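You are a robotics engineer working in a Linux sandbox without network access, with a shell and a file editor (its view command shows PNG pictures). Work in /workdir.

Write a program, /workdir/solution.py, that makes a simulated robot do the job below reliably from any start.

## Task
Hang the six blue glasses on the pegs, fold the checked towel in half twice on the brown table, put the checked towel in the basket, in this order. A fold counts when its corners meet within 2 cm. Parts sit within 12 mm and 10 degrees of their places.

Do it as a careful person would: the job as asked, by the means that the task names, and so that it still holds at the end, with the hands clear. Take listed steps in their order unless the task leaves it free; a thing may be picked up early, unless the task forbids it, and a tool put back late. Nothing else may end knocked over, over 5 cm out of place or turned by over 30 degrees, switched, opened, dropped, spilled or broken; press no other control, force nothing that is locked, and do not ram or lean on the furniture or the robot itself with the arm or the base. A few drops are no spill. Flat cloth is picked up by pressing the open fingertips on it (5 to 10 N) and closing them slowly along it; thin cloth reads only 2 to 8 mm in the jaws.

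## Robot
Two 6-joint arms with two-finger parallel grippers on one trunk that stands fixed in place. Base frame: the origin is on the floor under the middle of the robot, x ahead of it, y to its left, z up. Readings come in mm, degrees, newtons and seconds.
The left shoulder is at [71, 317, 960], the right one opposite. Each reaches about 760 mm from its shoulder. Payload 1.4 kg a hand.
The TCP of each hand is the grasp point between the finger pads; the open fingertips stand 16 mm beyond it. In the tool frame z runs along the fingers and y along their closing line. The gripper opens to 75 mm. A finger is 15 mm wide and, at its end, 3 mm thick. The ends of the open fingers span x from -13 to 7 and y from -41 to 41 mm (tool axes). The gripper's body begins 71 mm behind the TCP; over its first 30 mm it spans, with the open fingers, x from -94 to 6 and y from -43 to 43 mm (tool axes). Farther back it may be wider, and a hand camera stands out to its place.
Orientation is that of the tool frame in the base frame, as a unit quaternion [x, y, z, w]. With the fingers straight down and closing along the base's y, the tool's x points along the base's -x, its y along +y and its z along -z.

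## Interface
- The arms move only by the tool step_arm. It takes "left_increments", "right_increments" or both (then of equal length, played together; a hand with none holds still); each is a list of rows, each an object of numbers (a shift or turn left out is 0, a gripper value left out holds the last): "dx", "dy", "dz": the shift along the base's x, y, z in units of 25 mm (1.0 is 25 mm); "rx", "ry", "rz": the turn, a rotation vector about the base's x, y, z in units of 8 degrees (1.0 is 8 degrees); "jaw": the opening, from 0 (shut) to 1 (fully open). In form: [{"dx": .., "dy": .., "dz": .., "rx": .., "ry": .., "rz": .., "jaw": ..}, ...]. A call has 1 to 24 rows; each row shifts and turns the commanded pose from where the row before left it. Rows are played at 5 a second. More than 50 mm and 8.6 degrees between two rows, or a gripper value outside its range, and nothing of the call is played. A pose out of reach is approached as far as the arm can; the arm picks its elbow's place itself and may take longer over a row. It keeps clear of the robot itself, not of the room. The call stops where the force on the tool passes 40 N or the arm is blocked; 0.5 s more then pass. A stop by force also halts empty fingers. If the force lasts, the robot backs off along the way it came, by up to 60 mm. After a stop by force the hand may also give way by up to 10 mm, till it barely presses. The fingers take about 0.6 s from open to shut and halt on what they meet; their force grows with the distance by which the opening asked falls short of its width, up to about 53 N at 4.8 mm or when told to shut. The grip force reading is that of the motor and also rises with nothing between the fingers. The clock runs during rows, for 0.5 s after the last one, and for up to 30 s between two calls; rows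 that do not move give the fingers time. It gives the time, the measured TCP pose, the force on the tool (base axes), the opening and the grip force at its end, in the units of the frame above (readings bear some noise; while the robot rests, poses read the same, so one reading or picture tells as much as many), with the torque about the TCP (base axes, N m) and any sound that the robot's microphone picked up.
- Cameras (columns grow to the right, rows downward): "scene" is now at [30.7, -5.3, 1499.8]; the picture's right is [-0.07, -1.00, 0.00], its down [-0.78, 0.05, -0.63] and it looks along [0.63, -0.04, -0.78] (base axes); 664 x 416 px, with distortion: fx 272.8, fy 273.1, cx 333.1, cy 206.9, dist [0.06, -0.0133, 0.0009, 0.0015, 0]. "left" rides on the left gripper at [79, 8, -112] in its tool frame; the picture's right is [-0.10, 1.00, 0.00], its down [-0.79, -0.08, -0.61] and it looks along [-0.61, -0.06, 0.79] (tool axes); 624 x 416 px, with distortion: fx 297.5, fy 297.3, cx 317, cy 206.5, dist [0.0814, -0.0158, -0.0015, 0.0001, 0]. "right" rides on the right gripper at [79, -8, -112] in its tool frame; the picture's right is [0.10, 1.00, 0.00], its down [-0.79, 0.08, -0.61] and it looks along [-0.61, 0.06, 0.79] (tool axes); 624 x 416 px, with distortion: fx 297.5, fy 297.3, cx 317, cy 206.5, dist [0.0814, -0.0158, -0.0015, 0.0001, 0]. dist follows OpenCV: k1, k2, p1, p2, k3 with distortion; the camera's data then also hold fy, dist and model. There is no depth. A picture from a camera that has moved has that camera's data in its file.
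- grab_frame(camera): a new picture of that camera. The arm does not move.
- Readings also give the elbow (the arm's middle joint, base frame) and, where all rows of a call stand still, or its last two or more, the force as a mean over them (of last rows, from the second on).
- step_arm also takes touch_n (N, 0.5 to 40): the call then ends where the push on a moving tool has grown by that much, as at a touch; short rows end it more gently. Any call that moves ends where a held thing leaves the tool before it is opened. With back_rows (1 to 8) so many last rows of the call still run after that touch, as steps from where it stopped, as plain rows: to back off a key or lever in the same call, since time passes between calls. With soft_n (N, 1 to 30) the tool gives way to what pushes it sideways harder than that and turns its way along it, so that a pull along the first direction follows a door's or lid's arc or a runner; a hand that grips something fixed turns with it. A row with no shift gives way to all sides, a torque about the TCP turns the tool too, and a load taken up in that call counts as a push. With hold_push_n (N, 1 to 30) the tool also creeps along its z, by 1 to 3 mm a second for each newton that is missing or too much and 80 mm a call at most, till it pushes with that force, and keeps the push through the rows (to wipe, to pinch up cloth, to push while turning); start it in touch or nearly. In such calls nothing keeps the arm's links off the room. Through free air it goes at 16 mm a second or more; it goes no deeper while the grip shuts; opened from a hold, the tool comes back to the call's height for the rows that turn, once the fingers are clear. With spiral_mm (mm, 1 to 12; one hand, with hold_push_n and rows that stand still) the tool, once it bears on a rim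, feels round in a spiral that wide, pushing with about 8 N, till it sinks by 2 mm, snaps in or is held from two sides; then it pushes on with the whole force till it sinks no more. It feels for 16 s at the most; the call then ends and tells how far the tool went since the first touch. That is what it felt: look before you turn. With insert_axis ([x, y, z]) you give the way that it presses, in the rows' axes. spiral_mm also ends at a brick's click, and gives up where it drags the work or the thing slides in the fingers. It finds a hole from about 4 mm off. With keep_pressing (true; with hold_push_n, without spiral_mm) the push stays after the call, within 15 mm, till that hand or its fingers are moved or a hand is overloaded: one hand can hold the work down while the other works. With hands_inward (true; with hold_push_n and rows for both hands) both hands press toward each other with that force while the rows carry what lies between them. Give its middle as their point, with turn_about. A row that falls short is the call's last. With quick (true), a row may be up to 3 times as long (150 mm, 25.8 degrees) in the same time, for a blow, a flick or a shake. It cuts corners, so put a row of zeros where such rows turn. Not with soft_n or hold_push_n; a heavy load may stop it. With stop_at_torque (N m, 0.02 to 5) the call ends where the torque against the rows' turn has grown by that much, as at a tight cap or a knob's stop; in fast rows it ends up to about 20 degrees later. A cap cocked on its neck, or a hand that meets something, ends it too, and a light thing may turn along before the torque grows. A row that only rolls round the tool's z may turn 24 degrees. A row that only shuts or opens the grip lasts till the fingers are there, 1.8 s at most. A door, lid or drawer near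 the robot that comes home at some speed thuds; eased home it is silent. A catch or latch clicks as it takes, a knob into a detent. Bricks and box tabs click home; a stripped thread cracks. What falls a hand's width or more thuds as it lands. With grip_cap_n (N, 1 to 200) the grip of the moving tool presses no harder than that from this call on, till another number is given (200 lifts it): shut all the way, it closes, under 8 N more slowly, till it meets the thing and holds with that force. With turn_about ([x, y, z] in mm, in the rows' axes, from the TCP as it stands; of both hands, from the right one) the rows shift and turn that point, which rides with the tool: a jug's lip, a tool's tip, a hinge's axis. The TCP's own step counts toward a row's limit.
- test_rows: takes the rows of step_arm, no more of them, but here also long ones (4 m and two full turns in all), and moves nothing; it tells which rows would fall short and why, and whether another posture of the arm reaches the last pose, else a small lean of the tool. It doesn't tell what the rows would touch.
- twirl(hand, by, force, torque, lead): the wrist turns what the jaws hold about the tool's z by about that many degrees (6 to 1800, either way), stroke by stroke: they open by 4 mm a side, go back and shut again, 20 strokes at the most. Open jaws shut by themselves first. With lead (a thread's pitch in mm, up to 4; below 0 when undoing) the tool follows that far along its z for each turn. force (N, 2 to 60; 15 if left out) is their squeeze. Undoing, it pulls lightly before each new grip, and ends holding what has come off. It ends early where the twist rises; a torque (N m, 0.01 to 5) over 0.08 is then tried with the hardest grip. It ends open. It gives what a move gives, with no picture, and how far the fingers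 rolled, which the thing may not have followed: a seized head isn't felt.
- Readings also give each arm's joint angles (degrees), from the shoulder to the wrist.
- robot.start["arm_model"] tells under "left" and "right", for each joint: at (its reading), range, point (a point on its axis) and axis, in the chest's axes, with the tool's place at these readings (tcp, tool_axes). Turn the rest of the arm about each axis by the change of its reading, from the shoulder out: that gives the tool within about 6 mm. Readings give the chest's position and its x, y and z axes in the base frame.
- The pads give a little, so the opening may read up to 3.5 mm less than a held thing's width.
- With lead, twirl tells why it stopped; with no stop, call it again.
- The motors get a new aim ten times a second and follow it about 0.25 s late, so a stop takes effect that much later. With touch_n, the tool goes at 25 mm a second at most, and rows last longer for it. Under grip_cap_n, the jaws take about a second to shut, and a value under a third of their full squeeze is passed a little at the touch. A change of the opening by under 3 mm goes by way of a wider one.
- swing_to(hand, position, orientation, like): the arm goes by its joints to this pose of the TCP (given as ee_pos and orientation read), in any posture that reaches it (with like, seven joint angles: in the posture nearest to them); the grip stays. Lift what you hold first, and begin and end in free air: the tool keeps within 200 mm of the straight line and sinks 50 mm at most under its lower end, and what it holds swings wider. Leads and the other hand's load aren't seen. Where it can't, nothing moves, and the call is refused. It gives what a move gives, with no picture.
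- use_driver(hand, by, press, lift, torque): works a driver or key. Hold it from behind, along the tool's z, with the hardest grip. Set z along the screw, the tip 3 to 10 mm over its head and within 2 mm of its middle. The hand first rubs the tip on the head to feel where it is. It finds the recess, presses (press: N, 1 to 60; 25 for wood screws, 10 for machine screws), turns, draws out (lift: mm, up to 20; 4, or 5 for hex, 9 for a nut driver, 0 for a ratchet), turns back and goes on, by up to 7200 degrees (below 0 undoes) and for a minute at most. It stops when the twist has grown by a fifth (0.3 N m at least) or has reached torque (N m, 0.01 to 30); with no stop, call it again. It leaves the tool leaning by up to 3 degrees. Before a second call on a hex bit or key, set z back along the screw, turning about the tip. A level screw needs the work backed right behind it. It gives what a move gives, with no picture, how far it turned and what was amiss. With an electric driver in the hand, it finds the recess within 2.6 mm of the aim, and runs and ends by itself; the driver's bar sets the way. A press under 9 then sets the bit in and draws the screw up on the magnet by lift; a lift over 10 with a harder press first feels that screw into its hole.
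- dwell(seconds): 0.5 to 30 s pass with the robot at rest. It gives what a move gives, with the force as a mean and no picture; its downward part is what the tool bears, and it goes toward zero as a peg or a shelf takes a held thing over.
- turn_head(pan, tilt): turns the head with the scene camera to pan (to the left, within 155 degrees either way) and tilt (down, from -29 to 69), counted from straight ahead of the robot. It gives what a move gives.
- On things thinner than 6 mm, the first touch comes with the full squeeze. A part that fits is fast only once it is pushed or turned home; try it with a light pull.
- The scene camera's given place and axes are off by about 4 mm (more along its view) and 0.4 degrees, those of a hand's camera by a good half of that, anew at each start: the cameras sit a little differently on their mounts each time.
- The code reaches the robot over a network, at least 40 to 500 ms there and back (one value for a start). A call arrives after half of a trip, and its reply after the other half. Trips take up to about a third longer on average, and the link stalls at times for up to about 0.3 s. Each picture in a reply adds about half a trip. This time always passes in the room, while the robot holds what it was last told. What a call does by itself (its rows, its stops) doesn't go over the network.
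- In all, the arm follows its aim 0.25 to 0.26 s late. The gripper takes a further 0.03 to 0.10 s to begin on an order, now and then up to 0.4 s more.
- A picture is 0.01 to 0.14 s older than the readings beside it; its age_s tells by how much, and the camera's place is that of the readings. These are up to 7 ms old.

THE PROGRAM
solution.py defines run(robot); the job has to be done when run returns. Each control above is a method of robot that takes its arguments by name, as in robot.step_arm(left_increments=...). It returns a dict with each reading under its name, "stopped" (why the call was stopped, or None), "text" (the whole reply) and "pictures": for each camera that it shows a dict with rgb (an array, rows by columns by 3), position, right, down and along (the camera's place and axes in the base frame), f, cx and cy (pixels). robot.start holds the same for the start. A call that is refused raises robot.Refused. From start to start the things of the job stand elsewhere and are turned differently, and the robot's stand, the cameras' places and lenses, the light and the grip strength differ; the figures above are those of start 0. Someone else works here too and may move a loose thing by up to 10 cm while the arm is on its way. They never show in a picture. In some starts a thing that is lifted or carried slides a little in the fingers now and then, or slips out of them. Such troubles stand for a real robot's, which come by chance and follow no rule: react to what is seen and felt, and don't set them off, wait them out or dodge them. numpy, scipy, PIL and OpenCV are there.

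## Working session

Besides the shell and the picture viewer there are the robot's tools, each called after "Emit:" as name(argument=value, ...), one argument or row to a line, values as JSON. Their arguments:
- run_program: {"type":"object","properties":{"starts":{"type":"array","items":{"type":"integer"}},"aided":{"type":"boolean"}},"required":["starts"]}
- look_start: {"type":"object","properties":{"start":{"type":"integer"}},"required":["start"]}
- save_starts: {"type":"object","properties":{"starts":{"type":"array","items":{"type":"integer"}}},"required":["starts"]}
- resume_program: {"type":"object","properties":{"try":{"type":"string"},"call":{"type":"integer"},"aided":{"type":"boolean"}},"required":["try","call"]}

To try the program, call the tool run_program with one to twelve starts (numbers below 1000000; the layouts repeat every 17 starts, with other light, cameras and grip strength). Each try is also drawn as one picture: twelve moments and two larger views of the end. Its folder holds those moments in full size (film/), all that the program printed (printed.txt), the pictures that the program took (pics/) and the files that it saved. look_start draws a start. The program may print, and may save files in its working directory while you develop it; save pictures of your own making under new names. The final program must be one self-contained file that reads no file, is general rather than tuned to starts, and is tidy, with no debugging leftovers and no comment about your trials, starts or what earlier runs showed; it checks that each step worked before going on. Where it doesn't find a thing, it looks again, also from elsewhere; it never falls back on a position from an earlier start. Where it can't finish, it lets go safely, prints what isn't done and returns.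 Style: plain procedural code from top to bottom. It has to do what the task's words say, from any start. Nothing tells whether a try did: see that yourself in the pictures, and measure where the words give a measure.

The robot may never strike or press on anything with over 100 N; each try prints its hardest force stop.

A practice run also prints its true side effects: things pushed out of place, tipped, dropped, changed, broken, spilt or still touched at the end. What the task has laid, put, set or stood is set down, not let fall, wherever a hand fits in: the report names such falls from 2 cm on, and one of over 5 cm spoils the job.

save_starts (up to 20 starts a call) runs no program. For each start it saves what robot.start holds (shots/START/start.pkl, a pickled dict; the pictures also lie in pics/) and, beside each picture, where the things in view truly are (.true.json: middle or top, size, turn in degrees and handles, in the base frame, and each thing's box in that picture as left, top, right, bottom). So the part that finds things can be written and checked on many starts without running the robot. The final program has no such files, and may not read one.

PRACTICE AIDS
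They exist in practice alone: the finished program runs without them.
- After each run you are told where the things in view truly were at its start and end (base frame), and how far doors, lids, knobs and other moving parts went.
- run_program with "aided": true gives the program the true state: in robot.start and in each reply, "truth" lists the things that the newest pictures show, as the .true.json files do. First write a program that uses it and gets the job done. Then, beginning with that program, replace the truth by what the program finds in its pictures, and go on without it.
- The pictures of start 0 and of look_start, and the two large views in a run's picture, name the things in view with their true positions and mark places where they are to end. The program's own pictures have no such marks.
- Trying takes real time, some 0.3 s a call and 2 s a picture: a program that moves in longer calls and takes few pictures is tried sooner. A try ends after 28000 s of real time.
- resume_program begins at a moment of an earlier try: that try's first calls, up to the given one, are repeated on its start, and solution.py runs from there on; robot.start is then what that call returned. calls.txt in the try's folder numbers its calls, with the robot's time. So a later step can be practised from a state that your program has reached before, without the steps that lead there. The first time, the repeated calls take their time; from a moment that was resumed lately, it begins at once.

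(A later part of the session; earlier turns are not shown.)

```bash
cd /workdir/dev; cat parts/p5*
```

```text
# ---------------------------------------------------------------- taking hold of the towel

PRESS, RUB = 7.0, 4.5                           # newtons on the fingertips while they pinch, and while they slide cloth
THICK = (0, 7, 15)                              # of the towel, folded so many times
OPENING = 44.0                                  # of the fingers before a pinch
FINGER_MIDDLE = np.array([-6.0, 0.0, 0.0])      # middle of the fingers' ends, from the fingertips


def scene_map(view):
    return towel_map(view, on_site(150, -70), 450, 1.5, THICK[bot.folds])


def see_towel():
    """The towel in a new picture of the scene camera, with the hands out of the way."""
    park()
    view = look("scene")
    choose_site(view)
    score(f"state{bot.folds}")  #DBG
    return scene_map(view)


def in_box(points, place, size, slack=0.0):
    """Whether all points lie within the box that stands at (x, y, turn)."""
    inside = (points - place[:2]) @ np.c_[toward(place[2]), toward(place[2] + 90)]
    return bool((np.abs(inside) < np.add(size[:2], slack)).all())


def finger_room(pose, opening):
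    """The gap between a hand and the hung glasses, the rims of basket and tray, and the table."""
    posts = [(*foot[:2], 28, PLATE + 95) for foot in pegs(bot.stands[-1])]
    posts += [(x, y, 3, z) for place, size in ((bot.basket, BASKET), (bot.tray, TRAY))
              for x, y, z in rim(place, size, TABLE + size[2])]
    if not in_box(pose[0][:2], bot.basket, BASKET):
        posts += [(x, y, 60, z + 12) for x, y, z in rim(bot.basket, np.subtract(BASKET, 68), TABLE + BASKET[2])[::3]]
    return hand_gap(pose, opening, posts)


def finger_pose(point, z, R):
    return at(point, z) - R @ FINGER_MIDDLE * (1, 1, 0), R


def carried(hand, point, height, R):
    return leaned(hand, *finger_pose(point, TABLE + height, R))


def backed(pose):
    return pose[0] - 90 * pose[1][:, 2], pose[1]


def can_pinch(hand, point, R, opening):
    pose = finger_pose(point, TABLE, R)
    return (not in_box(point, bot.tray, TRAY) and reaches(hand, pose) and reaches(hand, backed(pose))
            and finger_room(pose, opening) > 0)


def pinch_ways(hand, point, closing, opening=OPENING, askew=90):
    """Ways to pinch at point, as (cost, axes); the jaws should close along the given line."""
    ways = []
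    for angle in range(0, 360, 15):
        azimuth = heading(closing) - 90 + angle
        yaw = wrap(azimuth - bearing(hand, point))
        if abs(yaw) > 112 or abs(wrap(angle, 180)) > askew:
            continue
        for tilts in ((0, 5, 10, 15, -8, -15), (22, 30), (38, 45, 50)):
            tilt = next((tilt for tilt in tilts if can_pinch(hand, point, tool(azimuth, tilt), opening)), None)
            if tilt is not None:
                cost = (wrap(angle, 180) / 50) ** 2 + (tilt / 45) ** 2 + (yaw / 130) ** 2
                ways.append((cost, tool(azimuth, tilt)))
    return sorted(ways, key=lambda way: way[0])


def clear_poses(points, ways):
    """Poses of the hands at their points that keep the arms clear of each other, cheapest first."""
    for chosen in sorted(itertools.product(*ways.values()), key=lambda chosen: sum(way[0] for way in chosen))[:150]:
        poses = {hand: finger_pose(points[hand], TABLE, R) for hand, (_, R) in zip(ways, chosen)}
        if clearance(poses) > 24 and clearance({hand: backed(pose) for hand, pose in poses.items()}) > 20:
            yield poses


def poses_at(points, closings, opening, askew):
    """The best poses of the hands at their points, with the jaws closing about along the given lines."""
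    for limit in (0, 15, askew):
        ways = {hand: pinch_ways(hand, point, closings[hand], opening, limit) for hand, point in points.items()}
        for poses in clear_poses(points, ways):
            return poses
    dbg("NOROOM", points, {hand: len(way) for hand, way in ways.items()}, bot.tray, bot.basket)  #DBG
    raise Miss("there is no room for the hands")


def move_through(*stages, **options):
    travel({hand: [stage[hand] for stage in stages] for hand in stages[0]}, **options)


def lifted(poses, by):
    return {hand: raised(pose, by) for hand, pose in poses.items()}


def aims(hands):
    return {hand: bot.arm[hand].aim for hand in hands}


def azimuth_of(hand, pose):
    """How far a hand is turned about the vertical, counted the way round that its wrist can go."""
    ahead = bearing(hand, pose[0])
    return ahead + wrap(heading(pose[1][:, 1]) - 90 - ahead)


def come_over(poses, opening, rest=0):
    routes = {}
    for hand, pose in poses.items():
        (p, R), now = backed(pose), bot.arm[hand].aim
        turned = turn([0, 0, (azimuth_of(hand, now) - azimuth_of(hand, (p, R))) / 3]) @ R
        routes[hand] = [leaned(hand, at(p, 890) if now[0][2] > 935 else (now[0] + 2 * p) / 3, turned), (p, R)]
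    travel(routes, step=44, jaws={hand: opening for hand in poses}, rest=rest)


def slide(shifts, press, opening=None, rows=8):
    """Shift the hands along the table; the fingers may open or close meanwhile."""
    shares = np.r_[np.arange(1, rows + 1) / rows, 1]
    paths = {hand: [(p + at(shifts[hand], 0) * share, R @ turn([0, 0, 0.1 * (row % 2)])) for row, share in enumerate(shares)]
             for hand, (p, R) in aims(shifts).items()}
    jaws = {hand: np.clip(width(hand) + (opening - width(hand)) * shares, 0, FULL_JAW)
            for hand in shifts if opening is not None}
    follow(paths, push={hand: -UP * press for hand in shifts}, jaws=jaws)


def drag(shifts, press):
    """Slide the fingertips by these shifts. Friction holds the soft arms back, so their aim leads for the while."""
    lags = {hand: lag(hand)[:2] for hand in shifts}
    goals = {hand: where(hand)[0][:2] + shift for hand, shift in shifts.items()}
    for lead in (8, 0, 0):
        to_go = {hand: goal - where(hand)[0][:2] for hand, goal in goals.items()}
        to_go = {hand: way + unit(way) * lead for hand, way in to_go.items() if way @ unit(shifts[hand]) > 2.5}
        if to_go:
            slide(to_go, press, rows=2 + int(max(map(np.linalg.norm, to_go.values())) / 6))
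    dbg("DRAG", shifts, "left", {hand: goal - where(hand)[0][:2] for hand, goal in goals.items()}, "lead", {hand: lags[hand] - lag(hand)[:2] for hand in goals})  #DBG
    slide({hand: 0.8 * (lag(hand)[:2] - lags[hand]) for hand in shifts}, press, rows=2)


def bear_down(poses, press):
    move_through(lifted(poses, 45), lifted(poses, 16), step=20, rest=2)
    settle(poses, within=3.5, tries=1)
    if any(lag(hand)[2] > 9 for hand in poses):
        raise Miss("the fingers met something above the table")
    move_through(poses, step=6)
    follow({hand: [pose] * 3 for hand, pose in poses.items()}, push={hand: -UP * press for hand in poses})


def rub(points, shifts):
    """Put the shut fingertips down on the cloth, and slide it."""
    poses = poses_at(points, shifts, 0, 90)
    come_over(poses, 0)
    bear_down(poses, RUB)
    drag(shifts, RUB)
    move_through(lifted(aims(poses), 36), step=18)


def pinch(poses, shifts=None, press=PRESS):
    """Press the open fingertips on the cloth, close them slowly and lift it a little."""
    bear_down(poses, press)
    slide(shifts or {hand: np.zeros(2) for hand in poses}, press, opening=0)
    follow({hand: [raised(pose, by) for by in (0, 0, 3, 8, 16, 24, 24)] for hand, pose in aims(poses).items()})
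    dbg("PINCH", {hand: width(hand) for hand in poses})  #DBG
    check_hold(poses)


def holds(hand):
    return 0.5 < width(hand) < 25


def check_hold(hands):
    if not all(map(holds, hands)):
        raise Miss("the towel is not in the fingers")


def withdraw(hands):
    """Take the open fingers up off the cloth."""
    move_through(lifted(aims(hands), 36), {hand: leaned(hand, *raised(pose, 90)) for hand, pose in aims(hands).items()},
                 step=18)


def let_go(hands, opening=OPENING):
    set_jaws({hand: opening for hand in hands}, rows=4)
    withdraw(hands)


def abreast(out, height, span, axes):
    """Poses of the hands side by side, span apart, over the site; no nearer than the arms can fold.

    A narrow span keeps toward the robot's middle, where both hands can reach."""
    room = np.clip((LONG - 60 - span) * 0.8, 0, 55)
    left = np.clip(-bot.site.hem[1], -room, room)
    for more in (0, 20, 40, 60, 80):
        poses = {hand: carried(hand, on_site(out + more, left + SIDES[hand] * span / 2), height, R) for hand, R in axes.items()}
        if out + more > 40 or (clearance(poses) > 14 and all(reaches(hand, pose) for hand, pose in poses.items())):
            break
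    return poses


def make_room():
    """Where the towel would not fit between tray and basket, ease the empty tray aside by a finger's width or two."""
    view = look("scene")
    bot.edge = find_edge(view)
    choose_site(view)
    by, aside = min(50 - sum(bot.site.gaps), 28), toward(wrap(bot.tray[2], 180) + 90)
    start = bot.tray[:2] - aside * (TRAY[1] + 28)
    ways = pinch_ways("left", start, toward(bot.tray[2]), 70, 0)
    if by > 12 and ways:
        pose = finger_pose(start, TABLE + 3, ways[0][1])
        dbg("PUSH TRAY", by, heading(pose[1][:, 1]) - 90)  #DBG
        come_over({"left": pose}, 70)
        go("left", raised(pose, 20), step=20, rest=1)
        go("left", pose, step=6, rest=1)
        drag({"left": aside * (by + 18)}, 0)
        go("left", pose, raised(pose, 40), step=15)


# ---------------------------------------------------------------- spreading the towel

RUN_UP = 75.0                   # how far a towel is dragged while it is laid out, which rolls out tucked hems
HANG, HANG_OUT = 385.0, 50.0    # how high and how far out on the site the towel hangs freely
HEM_DEPTH = 17.0                # how far inside a hem the fingers pinch


def place_near(towel, point, across, aside):
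    """Where to pinch near a point of the outline; the fingers close across the edge, or along a narrow tip."""
    place = SimpleNamespace(depth=7, on_hem=True, edge=point, inward=across, pointed=True)
    for tip in tips(towel):
        if dist(tip.at, point) < 14 and abs(tip.angle - 90) < 20 and tip.blunt < 10:
            inward, hem = sorted(tip.edges, key=lambda edge: -edge @ across)
            if inward @ across > 0.8 and hem @ aside < 0:
                place.at, place.inward = tip.at + (31 + bot.set_back) * inward + HEM_DEPTH * hem, inward
                return place
    near = towel.mask & (np.linalg.norm(towel.grid - point, axis=2) < 55)
    inward = unit(towel.grid[near].mean(0) - point)
    angle = 360 * near.sum() * towel.cell ** 2 / (np.pi * 55 ** 2)
    place.at, place.pointed = point + inward * np.interp(angle, (90, 150), (35, 27)) + across * bot.set_back, angle < 105
    place.inward = across if angle > 70 and inward @ across > 0.5 else inward
    return place


def edge_pairs(towel):
    """The ends of the towel's straightest edges. The edge that trailed when it was laid is a hem, and comes first."""
    frame, line = frame_of(towel), outline(towel)[0]
    lengthwise = abs(frame.along @ bot.site.out) > 0.85 and frame.long > 315 and frame.filled > 0.83
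    angles = np.arange(-180, 180, 3)
    depths = toward(bot.site.yaw + angles).T @ line.T
    merits = np.exp((depths.min(1)[:, None] - depths) / 25).sum(1)
    merits *= np.maximum(1 - ((np.abs(angles) - 90 * lengthwise) / 100) ** 2, 0.1)
    best = np.flatnonzero(merits == ndi.maximum_filter1d(merits, 17, mode="wrap"))
    for angle in angles[best[np.argsort(-merits[best])]]:
        across, along = toward(bot.site.yaw + angle), toward(bot.site.yaw + angle + 90)
        a, b = (line[(line @ (side * along - across)).argmax()] for side in (1, -1))
        if dist(a, b) > 185:
            yield [place_near(towel, a, across, along), place_near(towel, b, across, -along)]


def outer_places(towel):
    """The tips and the outermost places of the outline."""
    line = outline(towel)[0]
    found = [(tip.at, tip.inward, tip.angle < 100) for tip in tips(towel)]
    for angle in heading(frame_of(towel).along) + np.array([0, 180, 45, 135, 225, 315, 90, 270]):
        point = line[(line @ toward(angle)).argmax()]
        if all(dist(point, other[0]) > 25 for other in found):
            found.append((point, -toward(angle), False))
    return [SimpleNamespace(at=point + inward * (38 if pointed else 18), inward=inward, on_hem=False, edge=point,
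                            pointed=pointed, depth=4 if pointed else -2) for point, inward, pointed in found]


def outer_pairs(towel):
    pairs = [pair for pair in itertools.combinations(outer_places(towel), 2) if dist(pair[0].at, pair[1].at) > 120]
    return sorted(pairs, key=lambda pair: -dist(pair[0].edge, pair[1].edge))[:5]


def pinch_shifts(places, poses):
    """How the hands shift while they pinch a hem, so that the part of it between them stays put."""
    shifts = {}
    for hand, place in places.items():
        closing, toward_other = unit(poses[hand][1][:2, 1]), unit(sum(p[:2] - poses[hand][0][:2] for p, _ in poses.values()))
        shifts[hand] = closing * (closing @ toward_other) * OPENING / 2 * place.on_hem
    return shifts


def feasible(poses):
    return clearance(poses) > 18 and all(reaches(hand, pose) and finger_room(pose, 0) > 6 for hand, pose in poses.items())


def can_lay(span, axes):
    return all(feasible(abreast(*place, span, axes)) for place in ((-RUN_UP, SHORT), (150, 100), (SHORT - 30, 25)))


def plan_lift(places, poses):
    """Stages that take both hands from the table to hang side by side, and the axes they carry with; or None."""
    shifts = pinch_shifts(places, poses)
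    poses = {hand: (p + at(shifts.get(hand, (0, 0)), 0), R) for hand, (p, R) in poses.items()}
    if clearance(poses) < 20:
        return None
    a, b = (poses[hand][0] for hand in HANDS)
    span = max(dist(a, b) - 8, 0 if all(place.on_hem for place in places.values()) else 185)
    swing, start = wrap(bot.site.yaw + 90 - heading(a - b)), (a + b) / 2
    twists = {hand: np.clip(azimuth_of(hand, pose) + swing - bot.site.yaw, -90, 90) for hand, pose in poses.items()}
    for kept, lean in itertools.product((1, 0.5, 0), (0, 14, 28)):
        axes = {hand: turn(at(bot.site.out, 0) * -SIDES[hand] * lean) @ tool(bot.site.yaw + twists[hand] * kept, 0)
                for hand in HANDS}
        if not can_lay(span, axes):
            continue
        end = sum(p for p, _ in abreast(HANG_OUT, HANG, span, axes).values()) / 2
        for rises in ((0.12, 0.35, 0.6, 0.8, 1), (0.07, 0.1, 0.2, 0.5, 1)):
            stages = []
            for share, rise in zip((0, 0.25, 0.5, 0.75, 1), rises):
                middle = start + (end - start) * (share, share, rise)
                half = at(toward(heading(a - b) + swing * share), 0) * span / 2
                stages.append({hand: leaned(hand, middle + SIDES[hand] * half, blend(poses[hand], (end, axes[hand]), share)[1])
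                               for hand in HANDS})
            if all(map(feasible, stages)):
                dbg("lift: span", span, "swing", swing, "twists", np.round(list(twists.values())), "kept", kept, "lean", lean)  #DBG
                return SimpleNamespace(places=places, stages=stages, axes=axes, span=span)
    return None


def choose_pair(towel, skip):
    """The hands' poses at two places to lift the towel by, and the way up; None if no pair will do."""
    pairs = (list(edge_pairs(towel))[:4] if frame_of(towel).area > 0.3 else []) + outer_pairs(towel)
    for pair in pairs[skip:]:
        pair = sorted(pair, key=lambda place: -place.at[1])
        for places in [pair, pair[::-1]] if pair[0].at[1] - pair[1].at[1] < 90 else [pair]:
            places = dict(zip(HANDS, places))
            ways = {hand: pinch_ways(hand, place.at, place.inward)[:18] for hand, place in places.items()}
            for poses in itertools.islice(clear_poses({hand: place.at for hand, place in places.items()}, ways), 4):
                plan = plan_lift(places, poses)
                if plan:
                    dbg("chosen", {hand: (place.at, place.pointed, place.on_hem) for hand, place in places.items()})  #DBG
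                    return poses, plan
    return None


def trailing_place(towel, hand):
    """Where to pinch the corner that trails behind a hand which has laid the towel out."""
    line = outline(towel)[0]
    if not len(line):
        raise Miss("the towel is not to be seen")
    point = line[(line @ (0.6 * SIDES[hand] * bot.site.left - bot.site.out)).argmax()]
    chord = unit(bot.arm[hand].aim[0][:2] - point)
    return place_near(towel, point, SIDES[hand] * np.array([chord[1], -chord[0]]), -chord)


def choose_next(hand, place):
    """While this hand holds on and the other takes the place: the poses of both and the way up, or None.

    The holding hand may turn, and go aside round that place, to make room."""
    (p, R), other, holds_on = bot.arm[hand].aim, OTHER[hand], []
    for aside, spin in itertools.product((0, 12, 24, 36), (0, 45, -45, 90, -90)):
        point = at(place.at, p[2] + aside) + turn([0, 0, SIDES[hand] * aside]) @ at(p[:2] - place.at, 0) * (1 - aside / 600)
        azimuth = azimuth_of(hand, (p, R)) + spin
        pose = leaned(hand, point, tool(azimuth, 0))
        if abs(azimuth - bearing(hand, point)) < 115 and reaches(hand, pose) and finger_room(pose, 0) > 8:
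            holds_on.append((aside / 40 + abs(spin) / 250, pose, inverse(hand, pose)[0]))
    takes = []
    for cost, axes in pinch_ways(other, place.at, place.inward)[:20]:
        pose = finger_pose(place.at, TABLE, axes)
        takes.append((cost, pose, [inverse(other, stage)[0] for stage in (pose, raised(pose, 45), backed(pose))]))
    clear = ({hand: held, other: taken} for (_, held, q), (_, taken, stages) in
             sorted(itertools.product(holds_on, takes), key=lambda two: two[0][0] + two[1][0])
             if all(arms_gap({hand: q, other: stage}) > 23 for stage in stages))
    for poses in itertools.islice(clear, 8):
        plan = plan_lift({other: place}, poses)
        if plan:
            dbg("held moves", poses[hand][0] - p)  #DBG
            return poses, plan
    return None


def change_hands(hands, trailing):
    """Keep hold with the first of these hands that allows it, and get ready to take the corner that trails behind it."""
    for hand in hands:
        chosen = choose_next(hand, trailing[hand])
        if chosen:
            let_go([OTHER[hand]])
            go(hand, chosen[0][hand], step=20, rest=2)
            chosen = choose_next(hand, trailing_place(scene_map(look("scene")), hand))
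            if not chosen:
                raise Miss("the next corner is out of reach")
            go(hand, chosen[0][hand], step=20)
            return chosen
    return None


def pinch_middle(towel, place, closing):
    """Where to put the fingers, near the chosen place, so that both bear on the cloth."""
    cloth = towel.mask | (towel.unknown & ((towel.grid - place.at) @ place.inward > 5))
    depth = (ndi.distance_transform_edt(cloth) - ndi.distance_transform_edt(~cloth)) * towel.cell
    middles = plan_grid(place.at, 40, 2.0).reshape(-1, 2)
    offsets = middles - place.at
    cost = np.linalg.norm(offsets, axis=1) + 0.6 * offsets @ place.inward
    for side, edge in itertools.product((-1, 1), (-5, 5)):
        fingers = middles + side * closing * (OPENING / 2 + 2) + edge * np.array([closing[1], -closing[0]])
        cost += 2 * np.maximum(place.depth - on_map(towel, depth, fingers), 0) + 2 * np.maximum(bot.edge + 14 - fingers[:, 0], 0)
    dbg("middle", place.at, middles[cost.argmin()] - place.at, "cost", cost.min())  #DBG
    if cost.min() > 90:
        raise Miss("the towel is not where it was")
    return middles[cost.argmin()]


def take_hold(places, poses):
    """Pinch the chosen places, after a look from close by."""
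    come_over({hand: poses[hand] for hand in places}, OPENING, rest=2)
    exact = {}
    for hand, place in places.items():
        p, R = poses[hand]
        towel = towel_map(look(hand), p[:2], 130, 1.0, THICK[bot.folds])
        exact[hand] = finger_pose(pinch_middle(towel, place, unit(R[:2, 1])), TABLE, R)
        dbg("TRY", hand, "askew", wrap(heading(R[:, 1]) - heading(place.inward), 180), "tilt", np.degrees(np.arccos(min(1, -R[2, 2]))))  #DBG
        if finger_room(exact[hand], OPENING) < -3:
            raise Miss("there is no room for the hand")
    pinch(exact, pinch_shifts(places, poses))
    bot.folds = bot.set_back = 0


def stretch(span, axes):
    """Part the hands till the towel between them is taut. Gives their span."""
    first, taut = span, False
    while span < 400 and not taut:
        span += 28
        move_through(abreast(HANG_OUT, HANG, span, axes), step=10, rest=2)
        check_hold(HANDS)
        gap = dist(*(pose[0] for pose in aims(HANDS).values())) - dist(where("left")[0], where("right")[0])
        dbg("stretch", span, gap)  #DBG
        taut = gap > 11
    spans = np.arange(min(span - gap - 6, LONG - 20), first, -15) if taut else []
    return next((span for span in spans if can_lay(span, axes)), first)


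def hanging_length(span, axes):
    """Let the end of the hanging towel down on the table, and see how much of it comes to lie there."""
    out, height = HANG_OUT + 175, 210
    move_through(abreast(out, height, span, axes), step=30, rest=2)
    line = outline(towel_map(look("scene"), on_site(150), 300, 2.0))[0]
    if not len(line):
        raise Miss("the towel is not to be seen")
    length = np.clip(height + out - ((line - bot.site.hem) @ bot.site.out).min(), 150, 400)
    dbg("LENGTH", length)  #DBG
    move_through(abreast(HANG_OUT, length + 40, span, axes), step=36)
    return length


def lay_out(length, span, axes):
    """Lay the hanging towel out away from the robot. What finds no room piles up at the far end."""
    far = min(length - 5, min(bot.edge + 410, 660) - bot.site.hem[0])
    move_through(abreast(-RUN_UP, length + 25, span, axes), step=30, rest=2)
    move_through(abreast(0.3 * length + 45, 0.7 * length, span, axes),
                 abreast(far - 25, max(60, 1.05 * length + 80 - 1.15 * far), span, axes),
                 abreast(far, 22, span, axes), step=22, rest=2)
    check_hold(HANDS)


def lay_out_by_one(hand):
    """Lay the towel out from side to side, toward the hand's own side."""
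    p, R = bot.arm[hand].aim
    go(hand, leaned(hand, at(p, max(p[2], 900)), R), *[
        leaned(hand, at(on_site(out, SIDES[hand] * left), TABLE + height), tool(bot.site.yaw, 0))
        for out, left, height in ((40, -40, 390), (70, -130, 350), (110, 20, 200), (120, 165, 24))], step=26, rest=1)
    let_go([hand])


def lift_by_one(towel):
    """Lift the towel by any place that a hand can get at, a folded one by its open corner, and lay it out."""
    places = list(bot.dice.permutation(outer_places(towel)))
    if bot.folds == 2:
        corner = min(places, key=lambda place: place.edge.sum())
        corner.at = corner.edge + 52 * corner.inward
        places.insert(0, corner)
    for place in places:
        for hand in HANDS if place.at[1] > 0 else HANDS[::-1]:
            for _, R in pinch_ways(hand, place.at, place.inward):
                take_hold({hand: place}, {hand: finger_pose(place.at, TABLE, R)})
                return lay_out_by_one(hand)
    raise Trouble("the towel is out of reach")


def spread(towel, skip):
    """Lift the towel and lay it out. Till it hangs by a long hem, one hand holds on and the other takes the next corner."""
    chosen = bot.folds < 2 and choose_pair(towel, skip)
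    if not chosen:
        return lift_by_one(towel)
    pointed = {}
    for lifts in range(5):
        poses, plan = chosen
        take_hold(plan.places, poses)
        pointed.update({hand: place.pointed for hand, place in plan.places.items()})
        move_through(*plan.stages, step=28, rest=2)
        span = stretch(plan.span, plan.axes)
        dbg_holds("HANGS", span)  #DBG
        by_corners = all(pointed.values()) and span > LONG - 50
        lay_out(SHORT - 22 if by_corners else hanging_length(span, plan.axes), span, plan.axes)
        towel = scene_map(look("scene"))
        trailing = {hand: trailing_place(towel, hand) for hand in HANDS}
        hem = dist(*(place.edge for place in trailing.values()))
        dbg("WALK", lifts, "span", span, "hem", hem, "held", pointed, {hand: (place.edge, place.pointed) for hand, place in trailing.items()})  #DBG
        if lifts == 4 or (span > LONG - 90 and -60 < hem - LONG < 20):
            break
        merits = {hand: 2 * pointed[hand] + trailing[hand].pointed
                  - dist(trailing[hand].at, bot.arm[OTHER[hand]].points[0, :2]) / 1000 for hand in plan.places}
        dbg("NEXT", merits)  #DBG
        chosen = change_hands(sorted(merits, key=merits.get, reverse=True), trailing)
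        if not chosen:
            break
    let_go(HANDS, 30)


def recover():
    """After a miss: lay down what a hand still holds, and take the hands off the table."""
    with suppress(Miss):
        for hand in [hand for hand in HANDS if holds(hand) and where(hand)[0][2] > TABLE + 60][:1]:
            set_jaws({OTHER[hand]: OPENING})
            park([OTHER[hand]])
            bot.folds = bot.set_back = 0
            lay_out_by_one(hand)
    with suppress(Miss):
        low = [hand for hand in HANDS if holds(hand) or where(hand)[0][2] < TABLE + 110]
        if low:
            let_go(low)
    park()
```

```bash
cd /workdir/dev; cat parts/p4* 
```

```text
# ---------------------------------------------------------------- seeing the towel and what stands round it

LONG, SHORT = 376.0, 275.0                                  # the open towel
CHECK = 35.5                                                # the period of its pattern
BASKET, TRAY = (140.0, 130.0, 50.0), (90.0, 130.0, 10.0)    # half length, half width, height


def rim(place, size, z):
    """Points round a box that stands at (x, y, turn), at the height z."""
    steps = np.linspace(-1, 1, 21)
    ring = [(a, b, 0) for a in steps for b in steps if max(abs(a), abs(b)) == 1]
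    return at(place, z) + (np.array(ring) * size) @ turn([0, 0, place[2]]).T


def box(place, size):
    return np.vstack([rim(place, size, TABLE), rim(place, size, TABLE + size[2])])


def find_box(view, layer, size, around, half):
    """The place (x, y, turn) of the box that shows in a layer, and its share of agreement."""
    layer = (layer * ~robot_mask(view)).astype(np.float32)
    grid = plan_grid(around, half, 5.0)
    cover = cv2.blur(from_above(view, layer, grid, TABLE + size[2] / 2), (int(size[1] / 2.8), int(size[0] / 2.8)))
    xy = grid[np.unravel_index(cover.argmax(), cover.shape)]
    fits = [fit(view, layer, lambda x: [box(x, size)], np.r_[xy, angle], (25, 25, 15)) for angle in (0, 30, -30)]
    return max(fits, key=lambda found: layer[paint(view, [box(found[0], size)]) > 0].sum())


def find_basket(view):
    u, v, light = view["u"], view["v"], view["light"][..., 1]
    straw = np.clip(np.minimum.reduce([0.28 - u, -0.24 - v, u - v - 0.34]) / 0.06, -1, 1)
    straw = np.where(light > 0.5, straw, np.minimum(straw, 0))
    straw[grown(shrunk(v > -0.15, 1), 2) & (straw < 0)] = -0.15
    place, share = find_box(view, straw, BASKET, (480, -300), 330)
    dbg("basket", place, share)  #DBG
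    if share < 0.4 and bot.basket is None:
        raise Miss("the basket is not to be seen")
    return place if share >= 0.4 else bot.basket


def find_tray(view):
    u, v = view["u"], view["v"]
    white = np.clip(np.minimum(0.2 - u, 0.5 - (u - v)) / 0.08, -1, 1)
    white[grown((u > 0.2) & (u + v > 0.2), 4)] = -0.15
    white[paint(view, [solid(foot, GLASS) for foot in pegs(bot.stands[-1])]) > 0] = 0
    place, share = find_box(view, white, TRAY, bot.tray[:2], 190)
    dbg("tray", place, share)  #DBG
    return place if share > 0.6 and place[0] > bot.edge + 30 else bot.tray


def find_edge(view):
    """The x of the table's near edge."""
    grid = plan_grid((500, 50), 450, 3.0)[:, 50:250]
    known = from_above(view, robot_mask(view), grid, outside=1.0) < 0.01
    lit = (np.hypot(view["u"] - 0.4, view["v"] + 0.44) < 0.12) & (view["light"][..., 0] > 0.72)
    share = ((from_above(view, lit, grid) > 0.5) & known).sum(1) / np.maximum(known.sum(1), 40)
    return grid[np.argmax(ndi.minimum_filter1d(share, 15, origin=-7) > 0.2), 0, 0]


def choose_site(view):
    """The roomiest place for the open towel: the middle of its near hem, its heading and the gaps beside it."""
    bot.tray, bot.basket = find_tray(view), find_basket(view)
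    beside = np.vstack([rim(bot.tray, TRAY, 0), stand_solids(bot.stands[-1])[0]]), rim(bot.basket, BASKET, 0)
    sites, near = [], max(bot.edge + 36, 308)
    for y, yaw in itertools.product(range(-150, 250, 4), range(-8, 9, 2)):
        hem, axes = np.array([near + LONG / 2 * abs(toward(yaw)[1]), y]), np.c_[toward(yaw), toward(yaw + 90)]
        gaps = [(np.abs((points[:, :2] - hem) @ axes - (SHORT / 2, 0)) - (SHORT / 2, LONG / 2)).max(axis=1).min()
                for points in beside]
        gap = min(gaps[0] - 12, gaps[1])
        sites.append((min(gap, 18) + min(gap, 50) / 5 - 1.2 * abs(yaw) - abs(y) / 20, hem, yaw, gaps))
    _, hem, yaw, gaps = max(sites, key=lambda site: site[0])
    bot.site = SimpleNamespace(hem=hem, yaw=yaw, out=toward(yaw), left=toward(yaw + 90), gaps=gaps)
    dbg("site", bot.edge, hem, yaw, np.array(gaps))  #DBG


def on_site(out, left=0.0):
    return bot.site.hem + bot.site.out * out + bot.site.left * left


def towel_map(view, centre, half, cell, thick=0, z=TABLE + 2):
    """A towel this thick, seen from above: its mask, its pattern and the cells where it cannot be told."""
    grid = plan_grid(centre, half, cell)

    def mapped(layer, level=z, outside=0.0):
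        return from_above(view, layer, grid, level, outside)

    def closed(mask, radius):
        return shrunk(grown(mask, radius / cell), radius / cell)

    u, v, light = view["u"], view["v"], view["light"][..., 1]
    other = (v - u > 0.25) & (v > 0.05)
    yellow = u - v - np.interp(light, (0.8, 1.05), (0.58, 0.36))
    cloth = np.where(other, -0.3, np.clip(np.maximum.reduce([(v + 0.22) * 2, -yellow, u - 0.6]), -0.3, 0.3))
    stand = stand_solids(bot.stands[-1]) + [solid(foot, GLASS) for foot in pegs(bot.stands[-1])]
    hidden, robot = grown(mapped(paint(view, stand)) > 0.5, 7 / cell) | (grid[..., 0] < bot.edge + 2), robot_mask(view)
    for level in {z, z + thick}:
        hidden |= mapped(robot, level, 1.0) > 0.01
    cloth = (mapped(cloth) > 0) & (mapped(cloth, z + thick) > 0) & ~hidden
    red = (mapped((u > 0.24) & ((v > -0.19) | (u > 0.55)) & (u + v > 0.1)) > 0.5) & ~hidden
    pale = (mapped((u < 0.12) & (yellow < -0.06) & ~other) > 0.5) & ~hidden
    red &= ~grown(shrunk(red, 24 / cell), 32 / cell) & grown(pale, 16 / cell)
    pink = (mapped((u > 0.1) & (u + v > 0.1)) > 0.5) & cloth
    cloth &= ~grown(mapped(paint(view, [box(bot.tray, TRAY)])) > 0.5, 10 / cell) | closed(pink, 16)
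    cloth = closed(cloth & grown(red, 48 / cell), 3)
    cloth = grown(shrunk(ndi.binary_fill_holes(cloth), 2 / cell), 2 / cell)
    return SimpleNamespace(grid=grid, cell=cell, mask=biggest(cloth, red), unknown=hidden,
                           dye=mapped(u, z + thick / 2))


def outline(towel):
    """The towel's outline in steps of 1 mm, and where it is truly seen."""
    contours = cv2.findContours(towel.mask.astype(np.uint8), cv2.RETR_EXTERNAL, cv2.CHAIN_APPROX_NONE)[0]
    if not contours or len(contours[0]) * towel.cell < 80:
        return np.zeros((0, 2)), np.zeros(0, bool)
    cells = contours[0][:, 0, ::-1]
    doubtful = grown(np.pad(towel.unknown[1:-1, 1:-1], 1, constant_values=True), 4 / towel.cell)
    line = ndi.gaussian_filter1d(map_point(towel.grid, cells), 1.5 / towel.cell, axis=0, mode="wrap")
    along = np.r_[0, np.cumsum(np.linalg.norm(np.diff(line, axis=0), axis=1))]
    steps = np.arange(along[-1])
    return (np.array([np.interp(steps, along, column) for column in line.T]).T,
            np.interp(steps, along, doubtful[tuple(cells.T)]) == 0)


def fit_line(points):
    """A point and the direction of the line through points, and how far they stray from it."""
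    middle = points.mean(0)
    _, spread, axes = np.linalg.svd(points - middle, full_matrices=False)
    return middle, axes[0] * np.sign(axes[0] @ (points[-1] - points[0])), spread[1] / len(points) ** 0.5


def tips(towel, span=40):
    """The pointed places of the towel's outline."""
    line, seen = outline(towel)
    if len(line) < 3 * span:
        return []
    before, after = np.roll(line, span // 2, 0) - line, np.roll(line, -span // 2, 0) - line
    turning = np.sign(cv2.contourArea(line.astype(np.float32), True))
    opening = (turning * (np.arctan2(*before.T[::-1]) - np.arctan2(*after.T[::-1]))) % (2 * np.pi)
    found = []
    for i in np.flatnonzero((opening == ndi.minimum_filter1d(opening, span, mode="wrap")) & (opening < 2.6)):
        if not seen.take(range(i - span * 3 // 4, i + span * 3 // 4), mode="wrap").all():
            continue
        (a, da, stray_a), (b, db, stray_b) = (
            fit_line(line.take(i + way * np.arange(7, span), 0, mode="wrap")) for way in (-1, 1))
        angle = np.degrees(np.arccos(np.clip(da @ db, -1, 1)))
        tip = SimpleNamespace(at=line[i], inward=unit(unit(a - line[i]) + unit(b - line[i])), angle=angle,
                              edges=(da, db), stray=max(stray_a, stray_b), blunt=20.0)
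        if 25 < angle < 150:
            meeting = a + da * np.linalg.solve(np.c_[da, -db], b - a)[0]
            tip.blunt = dist(meeting, line[i])
            if tip.blunt < 8:
                tip.at = meeting
        found.append(tip)
    return found


def on_map(towel, layer, points):
    return ndi.map_coordinates(layer, np.moveaxis((points - towel.grid[0, 0]) / towel.cell, -1, 0), order=1, mode="nearest")


def frame_of(towel):
    """The least rectangle round the towel, and the share of the open towel's area that it covers."""
    cells = np.argwhere(towel.mask).astype(np.float32)
    if len(cells) * towel.cell ** 2 < 3000:
        raise Miss("the towel is not to be seen")
    corners = map_point(towel.grid, cv2.boxPoints(cv2.minAreaRect(cells)))
    short, long = sorted((corners[1] - corners[0], corners[2] - corners[1]), key=np.linalg.norm)
    frame = SimpleNamespace(middle=corners.mean(0), long=np.linalg.norm(long), short=np.linalg.norm(short),
                            along=unit(long) * (1 if long[1] > 0 else -1), corners=corners,
                            area=len(cells) * towel.cell ** 2 / (LONG * SHORT))
    frame.across = np.array([frame.along[1], -frame.along[0]])
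    frame.filled = frame.area * LONG * SHORT / (frame.long * frame.short)
    return frame


def on_end(end, out, inward):
    return end.corner + end.out * out + end.inward * inward


def stripes(towel, middle, across):
    """The red stripes round middle that cross about this direction: their normal, and a point on one."""
    away = towel.grid[::2, ::2] - middle
    weight = np.exp(-(away ** 2).sum(2) / (2 * 26 ** 2)) * shrunk(towel.mask, 7 / towel.cell)[::2, ::2]
    used = weight > 0.03
    if used.sum() < 200:
        raise Miss("the towel is not where it was")
    dye, weight = towel.dye[::2, ::2][used], weight[used]
    normals = toward(heading(across) + np.arange(-16, 16.1, 0.5)).T
    waves = (dye - np.average(dye, weights=weight)) * weight @ np.exp(2j * np.pi * away[used] @ normals.T / CHECK)
    best = np.abs(waves).argmax()
    return normals[best], middle + normals[best] * np.angle(waves[best]) * CHECK / (2 * np.pi)


def edge_level(points, level, first, last):
    """The first coordinate of the edge that runs near this level, where the second is from first to last."""
    on_edge = points[(np.abs(points[:, 0] - level) < 32) & (points[:, 1] > first) & (points[:, 1] < last), 0]
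    if len(on_edge) < 0.4 * (last - first):
        raise Miss("an edge of the towel is not to be seen")
    return np.median(on_edge)


def end_near(towel, guess):
    """An end of the towel: its near corner, the ways from there out along the end and inward along the near edge.

    Also its outline in these two directions, how far the stripes lie inside it and how much of the corner is missing."""
    normals, marks = zip(*[stripes(towel, on_end(guess, 52, 58), way) for way in (guess.out, guess.inward)])
    normals, (line, seen) = np.array(normals).T, outline(towel)
    ways, corner = np.linalg.inv(normals), guess.corner
    for first, last in ((40, 110), (22, 70)):
        points = (line[seen] - corner) @ normals
        corner = corner + np.array([edge_level(points[:, ::way], 0, first, last) for way in (1, -1)]) @ ways
    return SimpleNamespace(corner=corner, out=unit(ways[0]), inward=unit(ways[1]), line=(line[seen] - corner) @ normals,
                           margins=np.diag((marks - corner) @ normals), ear=np.linalg.norm(line - corner, axis=1).min())
```

```bash
cd /workdir/dev; cat parts/p3* 
```

```text
# ---------------------------------------------------------------- seeing the glasses and the stand

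GLASS = ((28.4, 0.0), (25.45, 47.5), (22.5, 95.0))      # radius at each height, rim down
PEG = ((21.7, 0.0), (15.0, 64.0), (11.0, 69.0))
PLATE = TABLE + 6
RING = np.array([at(toward(angle), 0) for angle in range(0, 360, 15)])


def solid(foot, profile, axes=np.eye(3)):
    return foot + np.vstack([RING * radius + UP * height for radius, height in profile]) @ axes.T


def on_stand(stand, points):
    """Points given in the axes of the stand (x, y, turn), in the base frame."""
    return at(stand, PLATE) + np.array(points, float) @ turn([0, 0, stand[2]]).T


def pegs(stand):
    return on_stand(stand, list(itertools.product((-36.25, 36.25), (-72, 0, 72), [0])))


def stand_solids(stand):
    plate = on_stand(stand, list(itertools.product((-69.5, 69.5), np.linspace(-110, 110, 4), (-6, 0))))
    return [plate] + [solid(peg, PEG) for peg in pegs(stand)]


def paint(view, solids):
    """The pixels that these convex solids cover."""
    mask = np.zeros(view["u"].shape, np.uint8)
    for points in solids:
        X = (points - view["place"]) @ view["axes"].T
        points = points[np.hypot(X[:, 0], X[:, 1]) < 1.8 * X[:, 2]]
        if len(points) > 5:
            hull = cv2.convexHull(project(view, points).astype(np.float32))[:, 0]
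            out = hull - hull.mean(0)
            hull -= 0.5 * out / (np.linalg.norm(out, axis=1)[:, None] + 1e-6)
            cv2.fillConvexPoly(mask, np.round(hull * 16).astype(np.int32), 1, shift=4)
    return mask


def evidence(view):
    """For each pixel, from -1 to 1, whether it shows a blue glass and whether the red stand."""
    u, v, free = view["u"], view["v"], ~robot_mask(view)
    blue = np.clip((v - u - 0.12) / 0.2, -1, 1)
    blue = np.where(view["light"][..., 2] > 0.25, blue, np.minimum(blue, -0.3))
    red = np.clip(np.minimum(u - 0.55, u + v - 0.28) / 0.12, -1, 1)
    return (blue * free).astype(np.float32), (red * (free & ~grown(blue > 0, 2))).astype(np.float32)


def fit(view, layer, solids_of, guess, spread):
    """The values near guess whose solids best cover the layer, and their share of agreement."""
    guess, spread = np.array(guess, float), np.array(spread, float)
    size = np.sqrt(paint(view, solids_of(guess)).sum() + 100.0)

    def cost(x):
        mask = paint(view, solids_of(guess + x * spread))
        return 0.3 * x @ x - cv2.mean(layer, mask)[0] * cv2.countNonZero(mask) / size

    x = np.zeros(len(guess))
    for step in (0.8, -0.3):
        simplex = x + np.vstack([0 * x, step * np.eye(len(x))])
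        x = minimize(cost, x, method="Nelder-Mead",
                     options=dict(initial_simplex=simplex, xatol=0.03, fatol=0.05, maxfev=120)).x
    under = layer[paint(view, solids_of(guess + x * spread)) > 0]
    return guess + x * spread, float(under.sum() / (np.abs(under).sum() + 0.15 * len(under) + 20))


def fit_glass(view, blue, guess, others, spread=10):
    """Foot of the glass near guess, and how well it agrees with the picture."""
    layer = np.where(paint(view, [solid(foot, GLASS) for foot in others]) > 0, np.minimum(blue, 0), blue)
    xy, share = fit(view, layer, lambda xy: [solid(at(xy, guess[2]), GLASS)], guess[:2], (spread, spread))
    return at(xy, guess[2]), share


def find_stand(view, red):
    grid = plan_grid((550, 300), 400, 4.0)
    cover = cv2.blur(from_above(view, red, grid, PLATE), (55, 35))
    xy = grid[np.unravel_index(cover.argmax(), cover.shape)]
    guesses = [np.r_[xy, angle] for angle in (0, 60, -60)] + bot.stands[-1:]
    fits = [fit(view, red, stand_solids, guess, (25, 25, 15)) for guess in guesses]
    return max(fits, key=lambda found: red[paint(view, stand_solids(found[0])) > 0].sum())


def find_glasses(view, blue, known):
    """Feet of all glasses that stand in view, beginning with the known ones."""
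    grid, glasses = plan_grid((550, 250), 450, 3.0), list(known)
    while len(glasses) < 6:
        layer = np.where(paint(view, [solid(foot, GLASS) for foot in glasses]) > 0, np.minimum(blue, 0), blue)
        score = sum(cv2.filter2D(from_above(view, layer, grid, TABLE + 4 + height), -1,
                                 disc(radius / 3) / disc(radius / 3).sum()) for radius, height in GLASS)
        for foot in glasses:
            score[np.linalg.norm(grid - foot[:2], axis=2) < 45] = -1
        if score.max() < 0.5:
            break
        glasses.append(at(grid[np.unravel_index(score.argmax(), score.shape)], TABLE + 4))
        for i in 2 * list(range(len(glasses) - 1, len(known) - 1, -1)):
            if dist(glasses[i], glasses[-1]) < 140:
                glasses[i] = fit_glass(view, blue, glasses[i], glasses[:i] + glasses[i + 1:], 20)[0]
    return glasses


def glass_scene(view):
    """The loose glasses and the numbers of the pegs that bear one."""
    blue, red = evidence(view)
    stand, share = find_stand(view, red)
    if share < 0.3:
        raise Miss("the stand is not to be seen")
    if not bot.stands or np.abs(stand - bot.stands[-1]).max() > 5:
        bot.stands.append(stand)
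        bot.stand = None
    places = pegs(stand)
    taken = []
    for i, peg in enumerate(places):
        tops = project(view, solid(peg, ((16, 95), (8, 95), (12, 60)))).round().astype(int)
        under = blue[np.clip(tops[:, 1], 0, len(blue) - 1), np.clip(tops[:, 0], 0, blue.shape[1] - 1)]
        if (under > 0).mean() > 0.85:
            taken.append(i)
    loose = find_glasses(view, blue, places[taken])[len(taken):]
    dbg("scene: stand", stand, share, "taken", taken, "loose", np.array(loose).tolist() and np.array(loose)[:, :2].round().tolist())  #DBG
    return loose, taken


# ---------------------------------------------------------------- hanging the glasses

HOLD = np.array([-8.0, 0.0, -26.0])     # from the fingertips to where a glass's axis is gripped
TAPER = 0.124                           # of a glass's width, for each mm of its height
GRIP_HEIGHT = 77.0                      # above the rim
CARRY = 868.0                           # height of a carried rim: above all other glasses
JAW_AT_TRAY, JAW_AT_STAND = 69.0, 61.0


def glass_pose(foot, R):
    return foot + UP * GRIP_HEIGHT - R @ HOLD, R


def hand_gap(pose, opening, posts):
    """The gap between a hand and upright posts (x, y, radius, top)."""
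    balls = [(x, side * (opening + thick) / 2, z, thick / 2) for side in (-1, 1) for x in (-14, -2)
             for z, thick in ((0, 3), (-15, 8), (-30, 14), (-50, 23))]
    balls += [(x, y, -100, 16) for x in (-85, -45, -10) for y in (-45, 0, 45)]
    balls = np.array(balls + [(40, 0, -150, 22), (*CAMERA, 26), (0, 0, -150, 45)], float)
    centres, posts = pose[0] + balls[:, :3] @ pose[1].T, np.array(list(posts) + [(0, 0, 2000, TABLE - 20)])
    beside = np.linalg.norm(centres[:, None, :2] - posts[:, :2], axis=2) - posts[:, 2]
    above = centres[:, 2:] - posts[:, 3]
    gaps = np.where((beside > 0) & (above > 0), np.hypot(beside, above), np.maximum(beside, above))
    return (gaps - balls[:, 3:]).min()


def best_axes(foot, tilt, opening, posts):
    """The roomiest way to hold a glass at foot with this tilt: its merit and the tool's axes."""
    ways = []
    for yaw in (0, -10, 10, -20, 20, -32, 32, -45, 45, -60, 60):
        R = tool(bearing("left", foot) + yaw, tilt)
        ways.append((min(hand_gap(glass_pose(foot, R), opening, posts), 16) - abs(yaw) / 12, R))
    for merit, R in sorted(ways, key=lambda way: -way[0]):
        if all(reaches("left", glass_pose(at(foot, z), R)) for z in (CARRY, foot[2])):
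            return merit, R
    return -100.0, None


def plan_carry(loose, taken):
    """Which glass goes on which peg next, and the tool's axes at either end."""
    places, plans = pegs(bot.stand), []
    outer = np.sign(bearing("left", bot.stand))
    peg = max(set(range(6)) - set(taken), key=lambda i: 4 * places[i][0] + outer * places[i][1])

    def posts(glass):
        return ([(*foot[:2], 25, foot[2] + 95) for foot in loose + list(places[taken]) if foot is not glass]
                + [(*places[i][:2], 17, PLATE + 69) for i in range(6) if i != peg])

    tilts = [tilt for tilt in range(5, 66, 5) if best_axes(places[peg], tilt, JAW_AT_STAND, [])[1] is not None]
    for tilt, glass in itertools.product(tilts[:5], loose):
        room, pick = best_axes(glass, tilt, JAW_AT_TRAY, posts(glass))
        more_room, put = best_axes(places[peg], tilt, JAW_AT_STAND, posts(glass))
        if pick is not None and put is not None:
            merit = min(room, more_room) + (room + more_room) / 4 - abs(tilt - 10) / 5 - glass[0] / 30 + outer * glass[1] / 60
            plans.append((merit, glass, peg, pick, put))
            if merit >= max(plan[0] for plan in plans): best = (room, more_room, tilt, peg, glass)  #DBG
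    if not plans:
        raise Trouble("a glass or its peg is out of reach")
    dbg("plan", *best)  #DBG
    return max(plans, key=lambda plan: plan[0])[1:]


def measure_stand():
    """The stand's place as the left hand's own camera sees it."""
    seen, found = bot.stands[-1], []
    azimuth = bearing("left", seen)
    for back, height, tilt in ((135, 905, 28), (75, 895, 38)):
        go("left", leaned("left", at(seen[:2] - back * toward(azimuth), height), tool(azimuth, tilt)),
           jaw=FULL_JAW, step=44, rest=2)
        view = look("left")
        x, share = fit(view, evidence(view)[1], lambda x: [points + UP * x[3] for points in stand_solids(x)],
                       np.r_[seen, 0], (8, 8, 1.5, 3))
        dbg("stand", x - np.r_[seen, 0], share)  #DBG
        found += [x[:3]] if share > 0.3 else []
    if not found:
        raise Miss("the stand is not where it was")
    return np.mean(found, axis=0)


def glass_slide():
    """How far the held glass has slid down; the fingers close along its taper as it does."""
    if width("left") < 40:
        raise Miss("the glass slipped out of the fingers")
    slid = max(bot.grip - width("left"), 0) / TAPER
    bot.held, bot.grip = bot.held - UP @ where("left")[1] * slid, width("left")
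    return slid


def pick_glass(glass, R, others):
    """Look at the glass from close by, grip it and lift it."""
    outward = at(toward(heading(R[:, 1]) - 90), 0)
    go("left", leaned("left", at(glass, 915) - 25 * outward, tool(heading(outward), 12)),
       jaw=JAW_AT_TRAY, step=44, rest=2)
    view = look("left")
    blue = evidence(view)[0]
    others = [fit_glass(view, blue, foot, [glass] + others[:i] + others[i + 1:], 5)[0]
              if dist(foot, glass) < 140 else foot for i, foot in enumerate(others)]
    foot, share = fit_glass(view, blue, glass, others)
    dbg("glass", glass, foot - glass, share)  #DBG
    if share < 0.6 or dist(foot, glass) > 18:
        raise Miss("the glass is not where it was")
    pose = glass_pose(foot, R)
    go("left", raised(pose, 70), raised(pose, 45), step=25)
    go("left", pose, step=14, rest=2)
    if lag("left")[2] > 10:
        raise Miss("the fingers met something beside the glass")
    settle(["left"], within=7, tries=1)
    set_jaws({"left": 0}, rows=5)
    if not 43 < width("left") < 58:
        raise Miss("the glass is not in the fingers")
    tip, axes = where("left")
    bot.held, bot.grip, bot.taken_from = (foot - tip) @ axes, width("left"), (foot, R)
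    go("left", raised(pose, 25), step=10)
    go("left", raised(pose, CARRY - foot[2] + 4), step=25)


def see_held_glass(view, blue, R, others):
    """Where the held glass's foot is, in the tool frame; the glass stood upright at the axes R."""
    tip, axes = where("left")
    seen_through = [(0.98 * radius, height) for radius, height in GLASS]

    def placed(x):
        upright, pitch, across = axes @ R.T, turn(axes[:, 1] * x[3]), axes[:, 1]
        shift = np.cross(across, upright[:, 2]) * x[0] + across * x[1] + upright[:, 2] * x[2]
        return tip + axes @ HOLD + pitch @ axes @ (bot.held - HOLD) + shift, pitch @ upright

    layer = np.where(paint(view, [solid(foot, GLASS) for foot in others]) > 0, np.minimum(blue, 0), blue)
    x, share = fit(view, layer, lambda x: [solid(placed(x)[0], seen_through, placed(x)[1])],
                   np.zeros(4), (4, 2, 5, 4))
    dbg("held", x, share)  #DBG
    return (placed(x)[0] - tip) @ axes


def lower_glass(place, R):
    """Set the held glass down at a place and leave it. Tells whether it got all the way down."""
    def pose(height):
        return at(place, height) - R @ bot.held, R

    go("left", pose(CARRY), pose(PLATE + 86), step=18, rest=2)
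    settle(["left"], within=6, tries=1)
    for height in (PLATE + 45, place[2] - 3):
        go("left", pose(height), step=12, rest=2)
        if lag("left")[2] > 14:
            go("left", pose(CARRY), step=18)
            return False
    set_jaws({"left": JAW_AT_STAND}, rows=4)
    bot.taken_from = None
    go("left", pose(place[2] + 30), step=12)
    go("left", pose(place[2] + 85), step=25)
    return True


def put_glass(peg, R, others):
    """Check the grip and the stand from close by, and let the held glass down over a peg."""
    outward, place = at(toward(heading(R[:, 1]) - 90), 0), pegs(bot.stand)[peg]
    ahead = at(place, CARRY + 4) - 50 * outward - R @ bot.held, R
    go("left", *[leaned("left", *raised(pose, 24)) for pose in (bot.arm["left"].aim, ahead)], ahead, step=28, rest=2)
    glass_slide()
    view = look("left")
    blue, red = evidence(view)
    bot.held = see_held_glass(view, blue, R, others)
    under = red[paint(view, stand_solids(bot.stand)) > 0]
    dbg("stand agrees", under.sum() / (np.abs(under).sum() + 1500))  #DBG
    return under.sum() > -0.25 * (np.abs(under).sum() + 1500) and lower_glass(place, R)


def hang_one_glass():
    """Hang the next glass. Tells whether all of them hang already."""
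    park(["left"])
    loose, taken = glass_scene(look("scene"))
    if len(taken) == 6:
        return True
    if not loose:
        raise Miss("a glass is missing")
    if bot.stand is None:
        bot.stand = measure_stand()
    if bot.tray is None:
        bot.tray = np.r_[np.mean(loose, axis=0)[:2], 0]
    glass, peg, pick, put = plan_carry(loose, taken)
    others = [foot for foot in loose if foot is not glass] + list(pegs(bot.stand)[taken])
    pick_glass(glass, pick, others)
    if glass_slide() > 14 or not put_glass(peg, put, others):
        raise Miss("the glass does not go on its peg")
    return False


def free_left_hand():
    """After a miss: set a glass that is still held back where it stood, and open the fingers."""
    for _ in range(3):
        if bot.taken_from and width("left") > 40:
            dbg("PUT BACK")  #DBG
            bot.stand = None
            with suppress(Miss):
                lower_glass(*bot.taken_from)
    bot.taken_from = None
    with suppress(Miss):
        set_jaws({"left": JAW_AT_TRAY})


def hang_glasses():
    bot.stands, bot.tray, bot.taken_from = [], None, None
    for _ in range(16):
        try:
            if hang_one_glass():
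                return
        except Miss as miss:
            dbg("MISS", miss)  #DBG
            free_left_hand()
    raise Trouble("not all glasses hang on their pegs")
```

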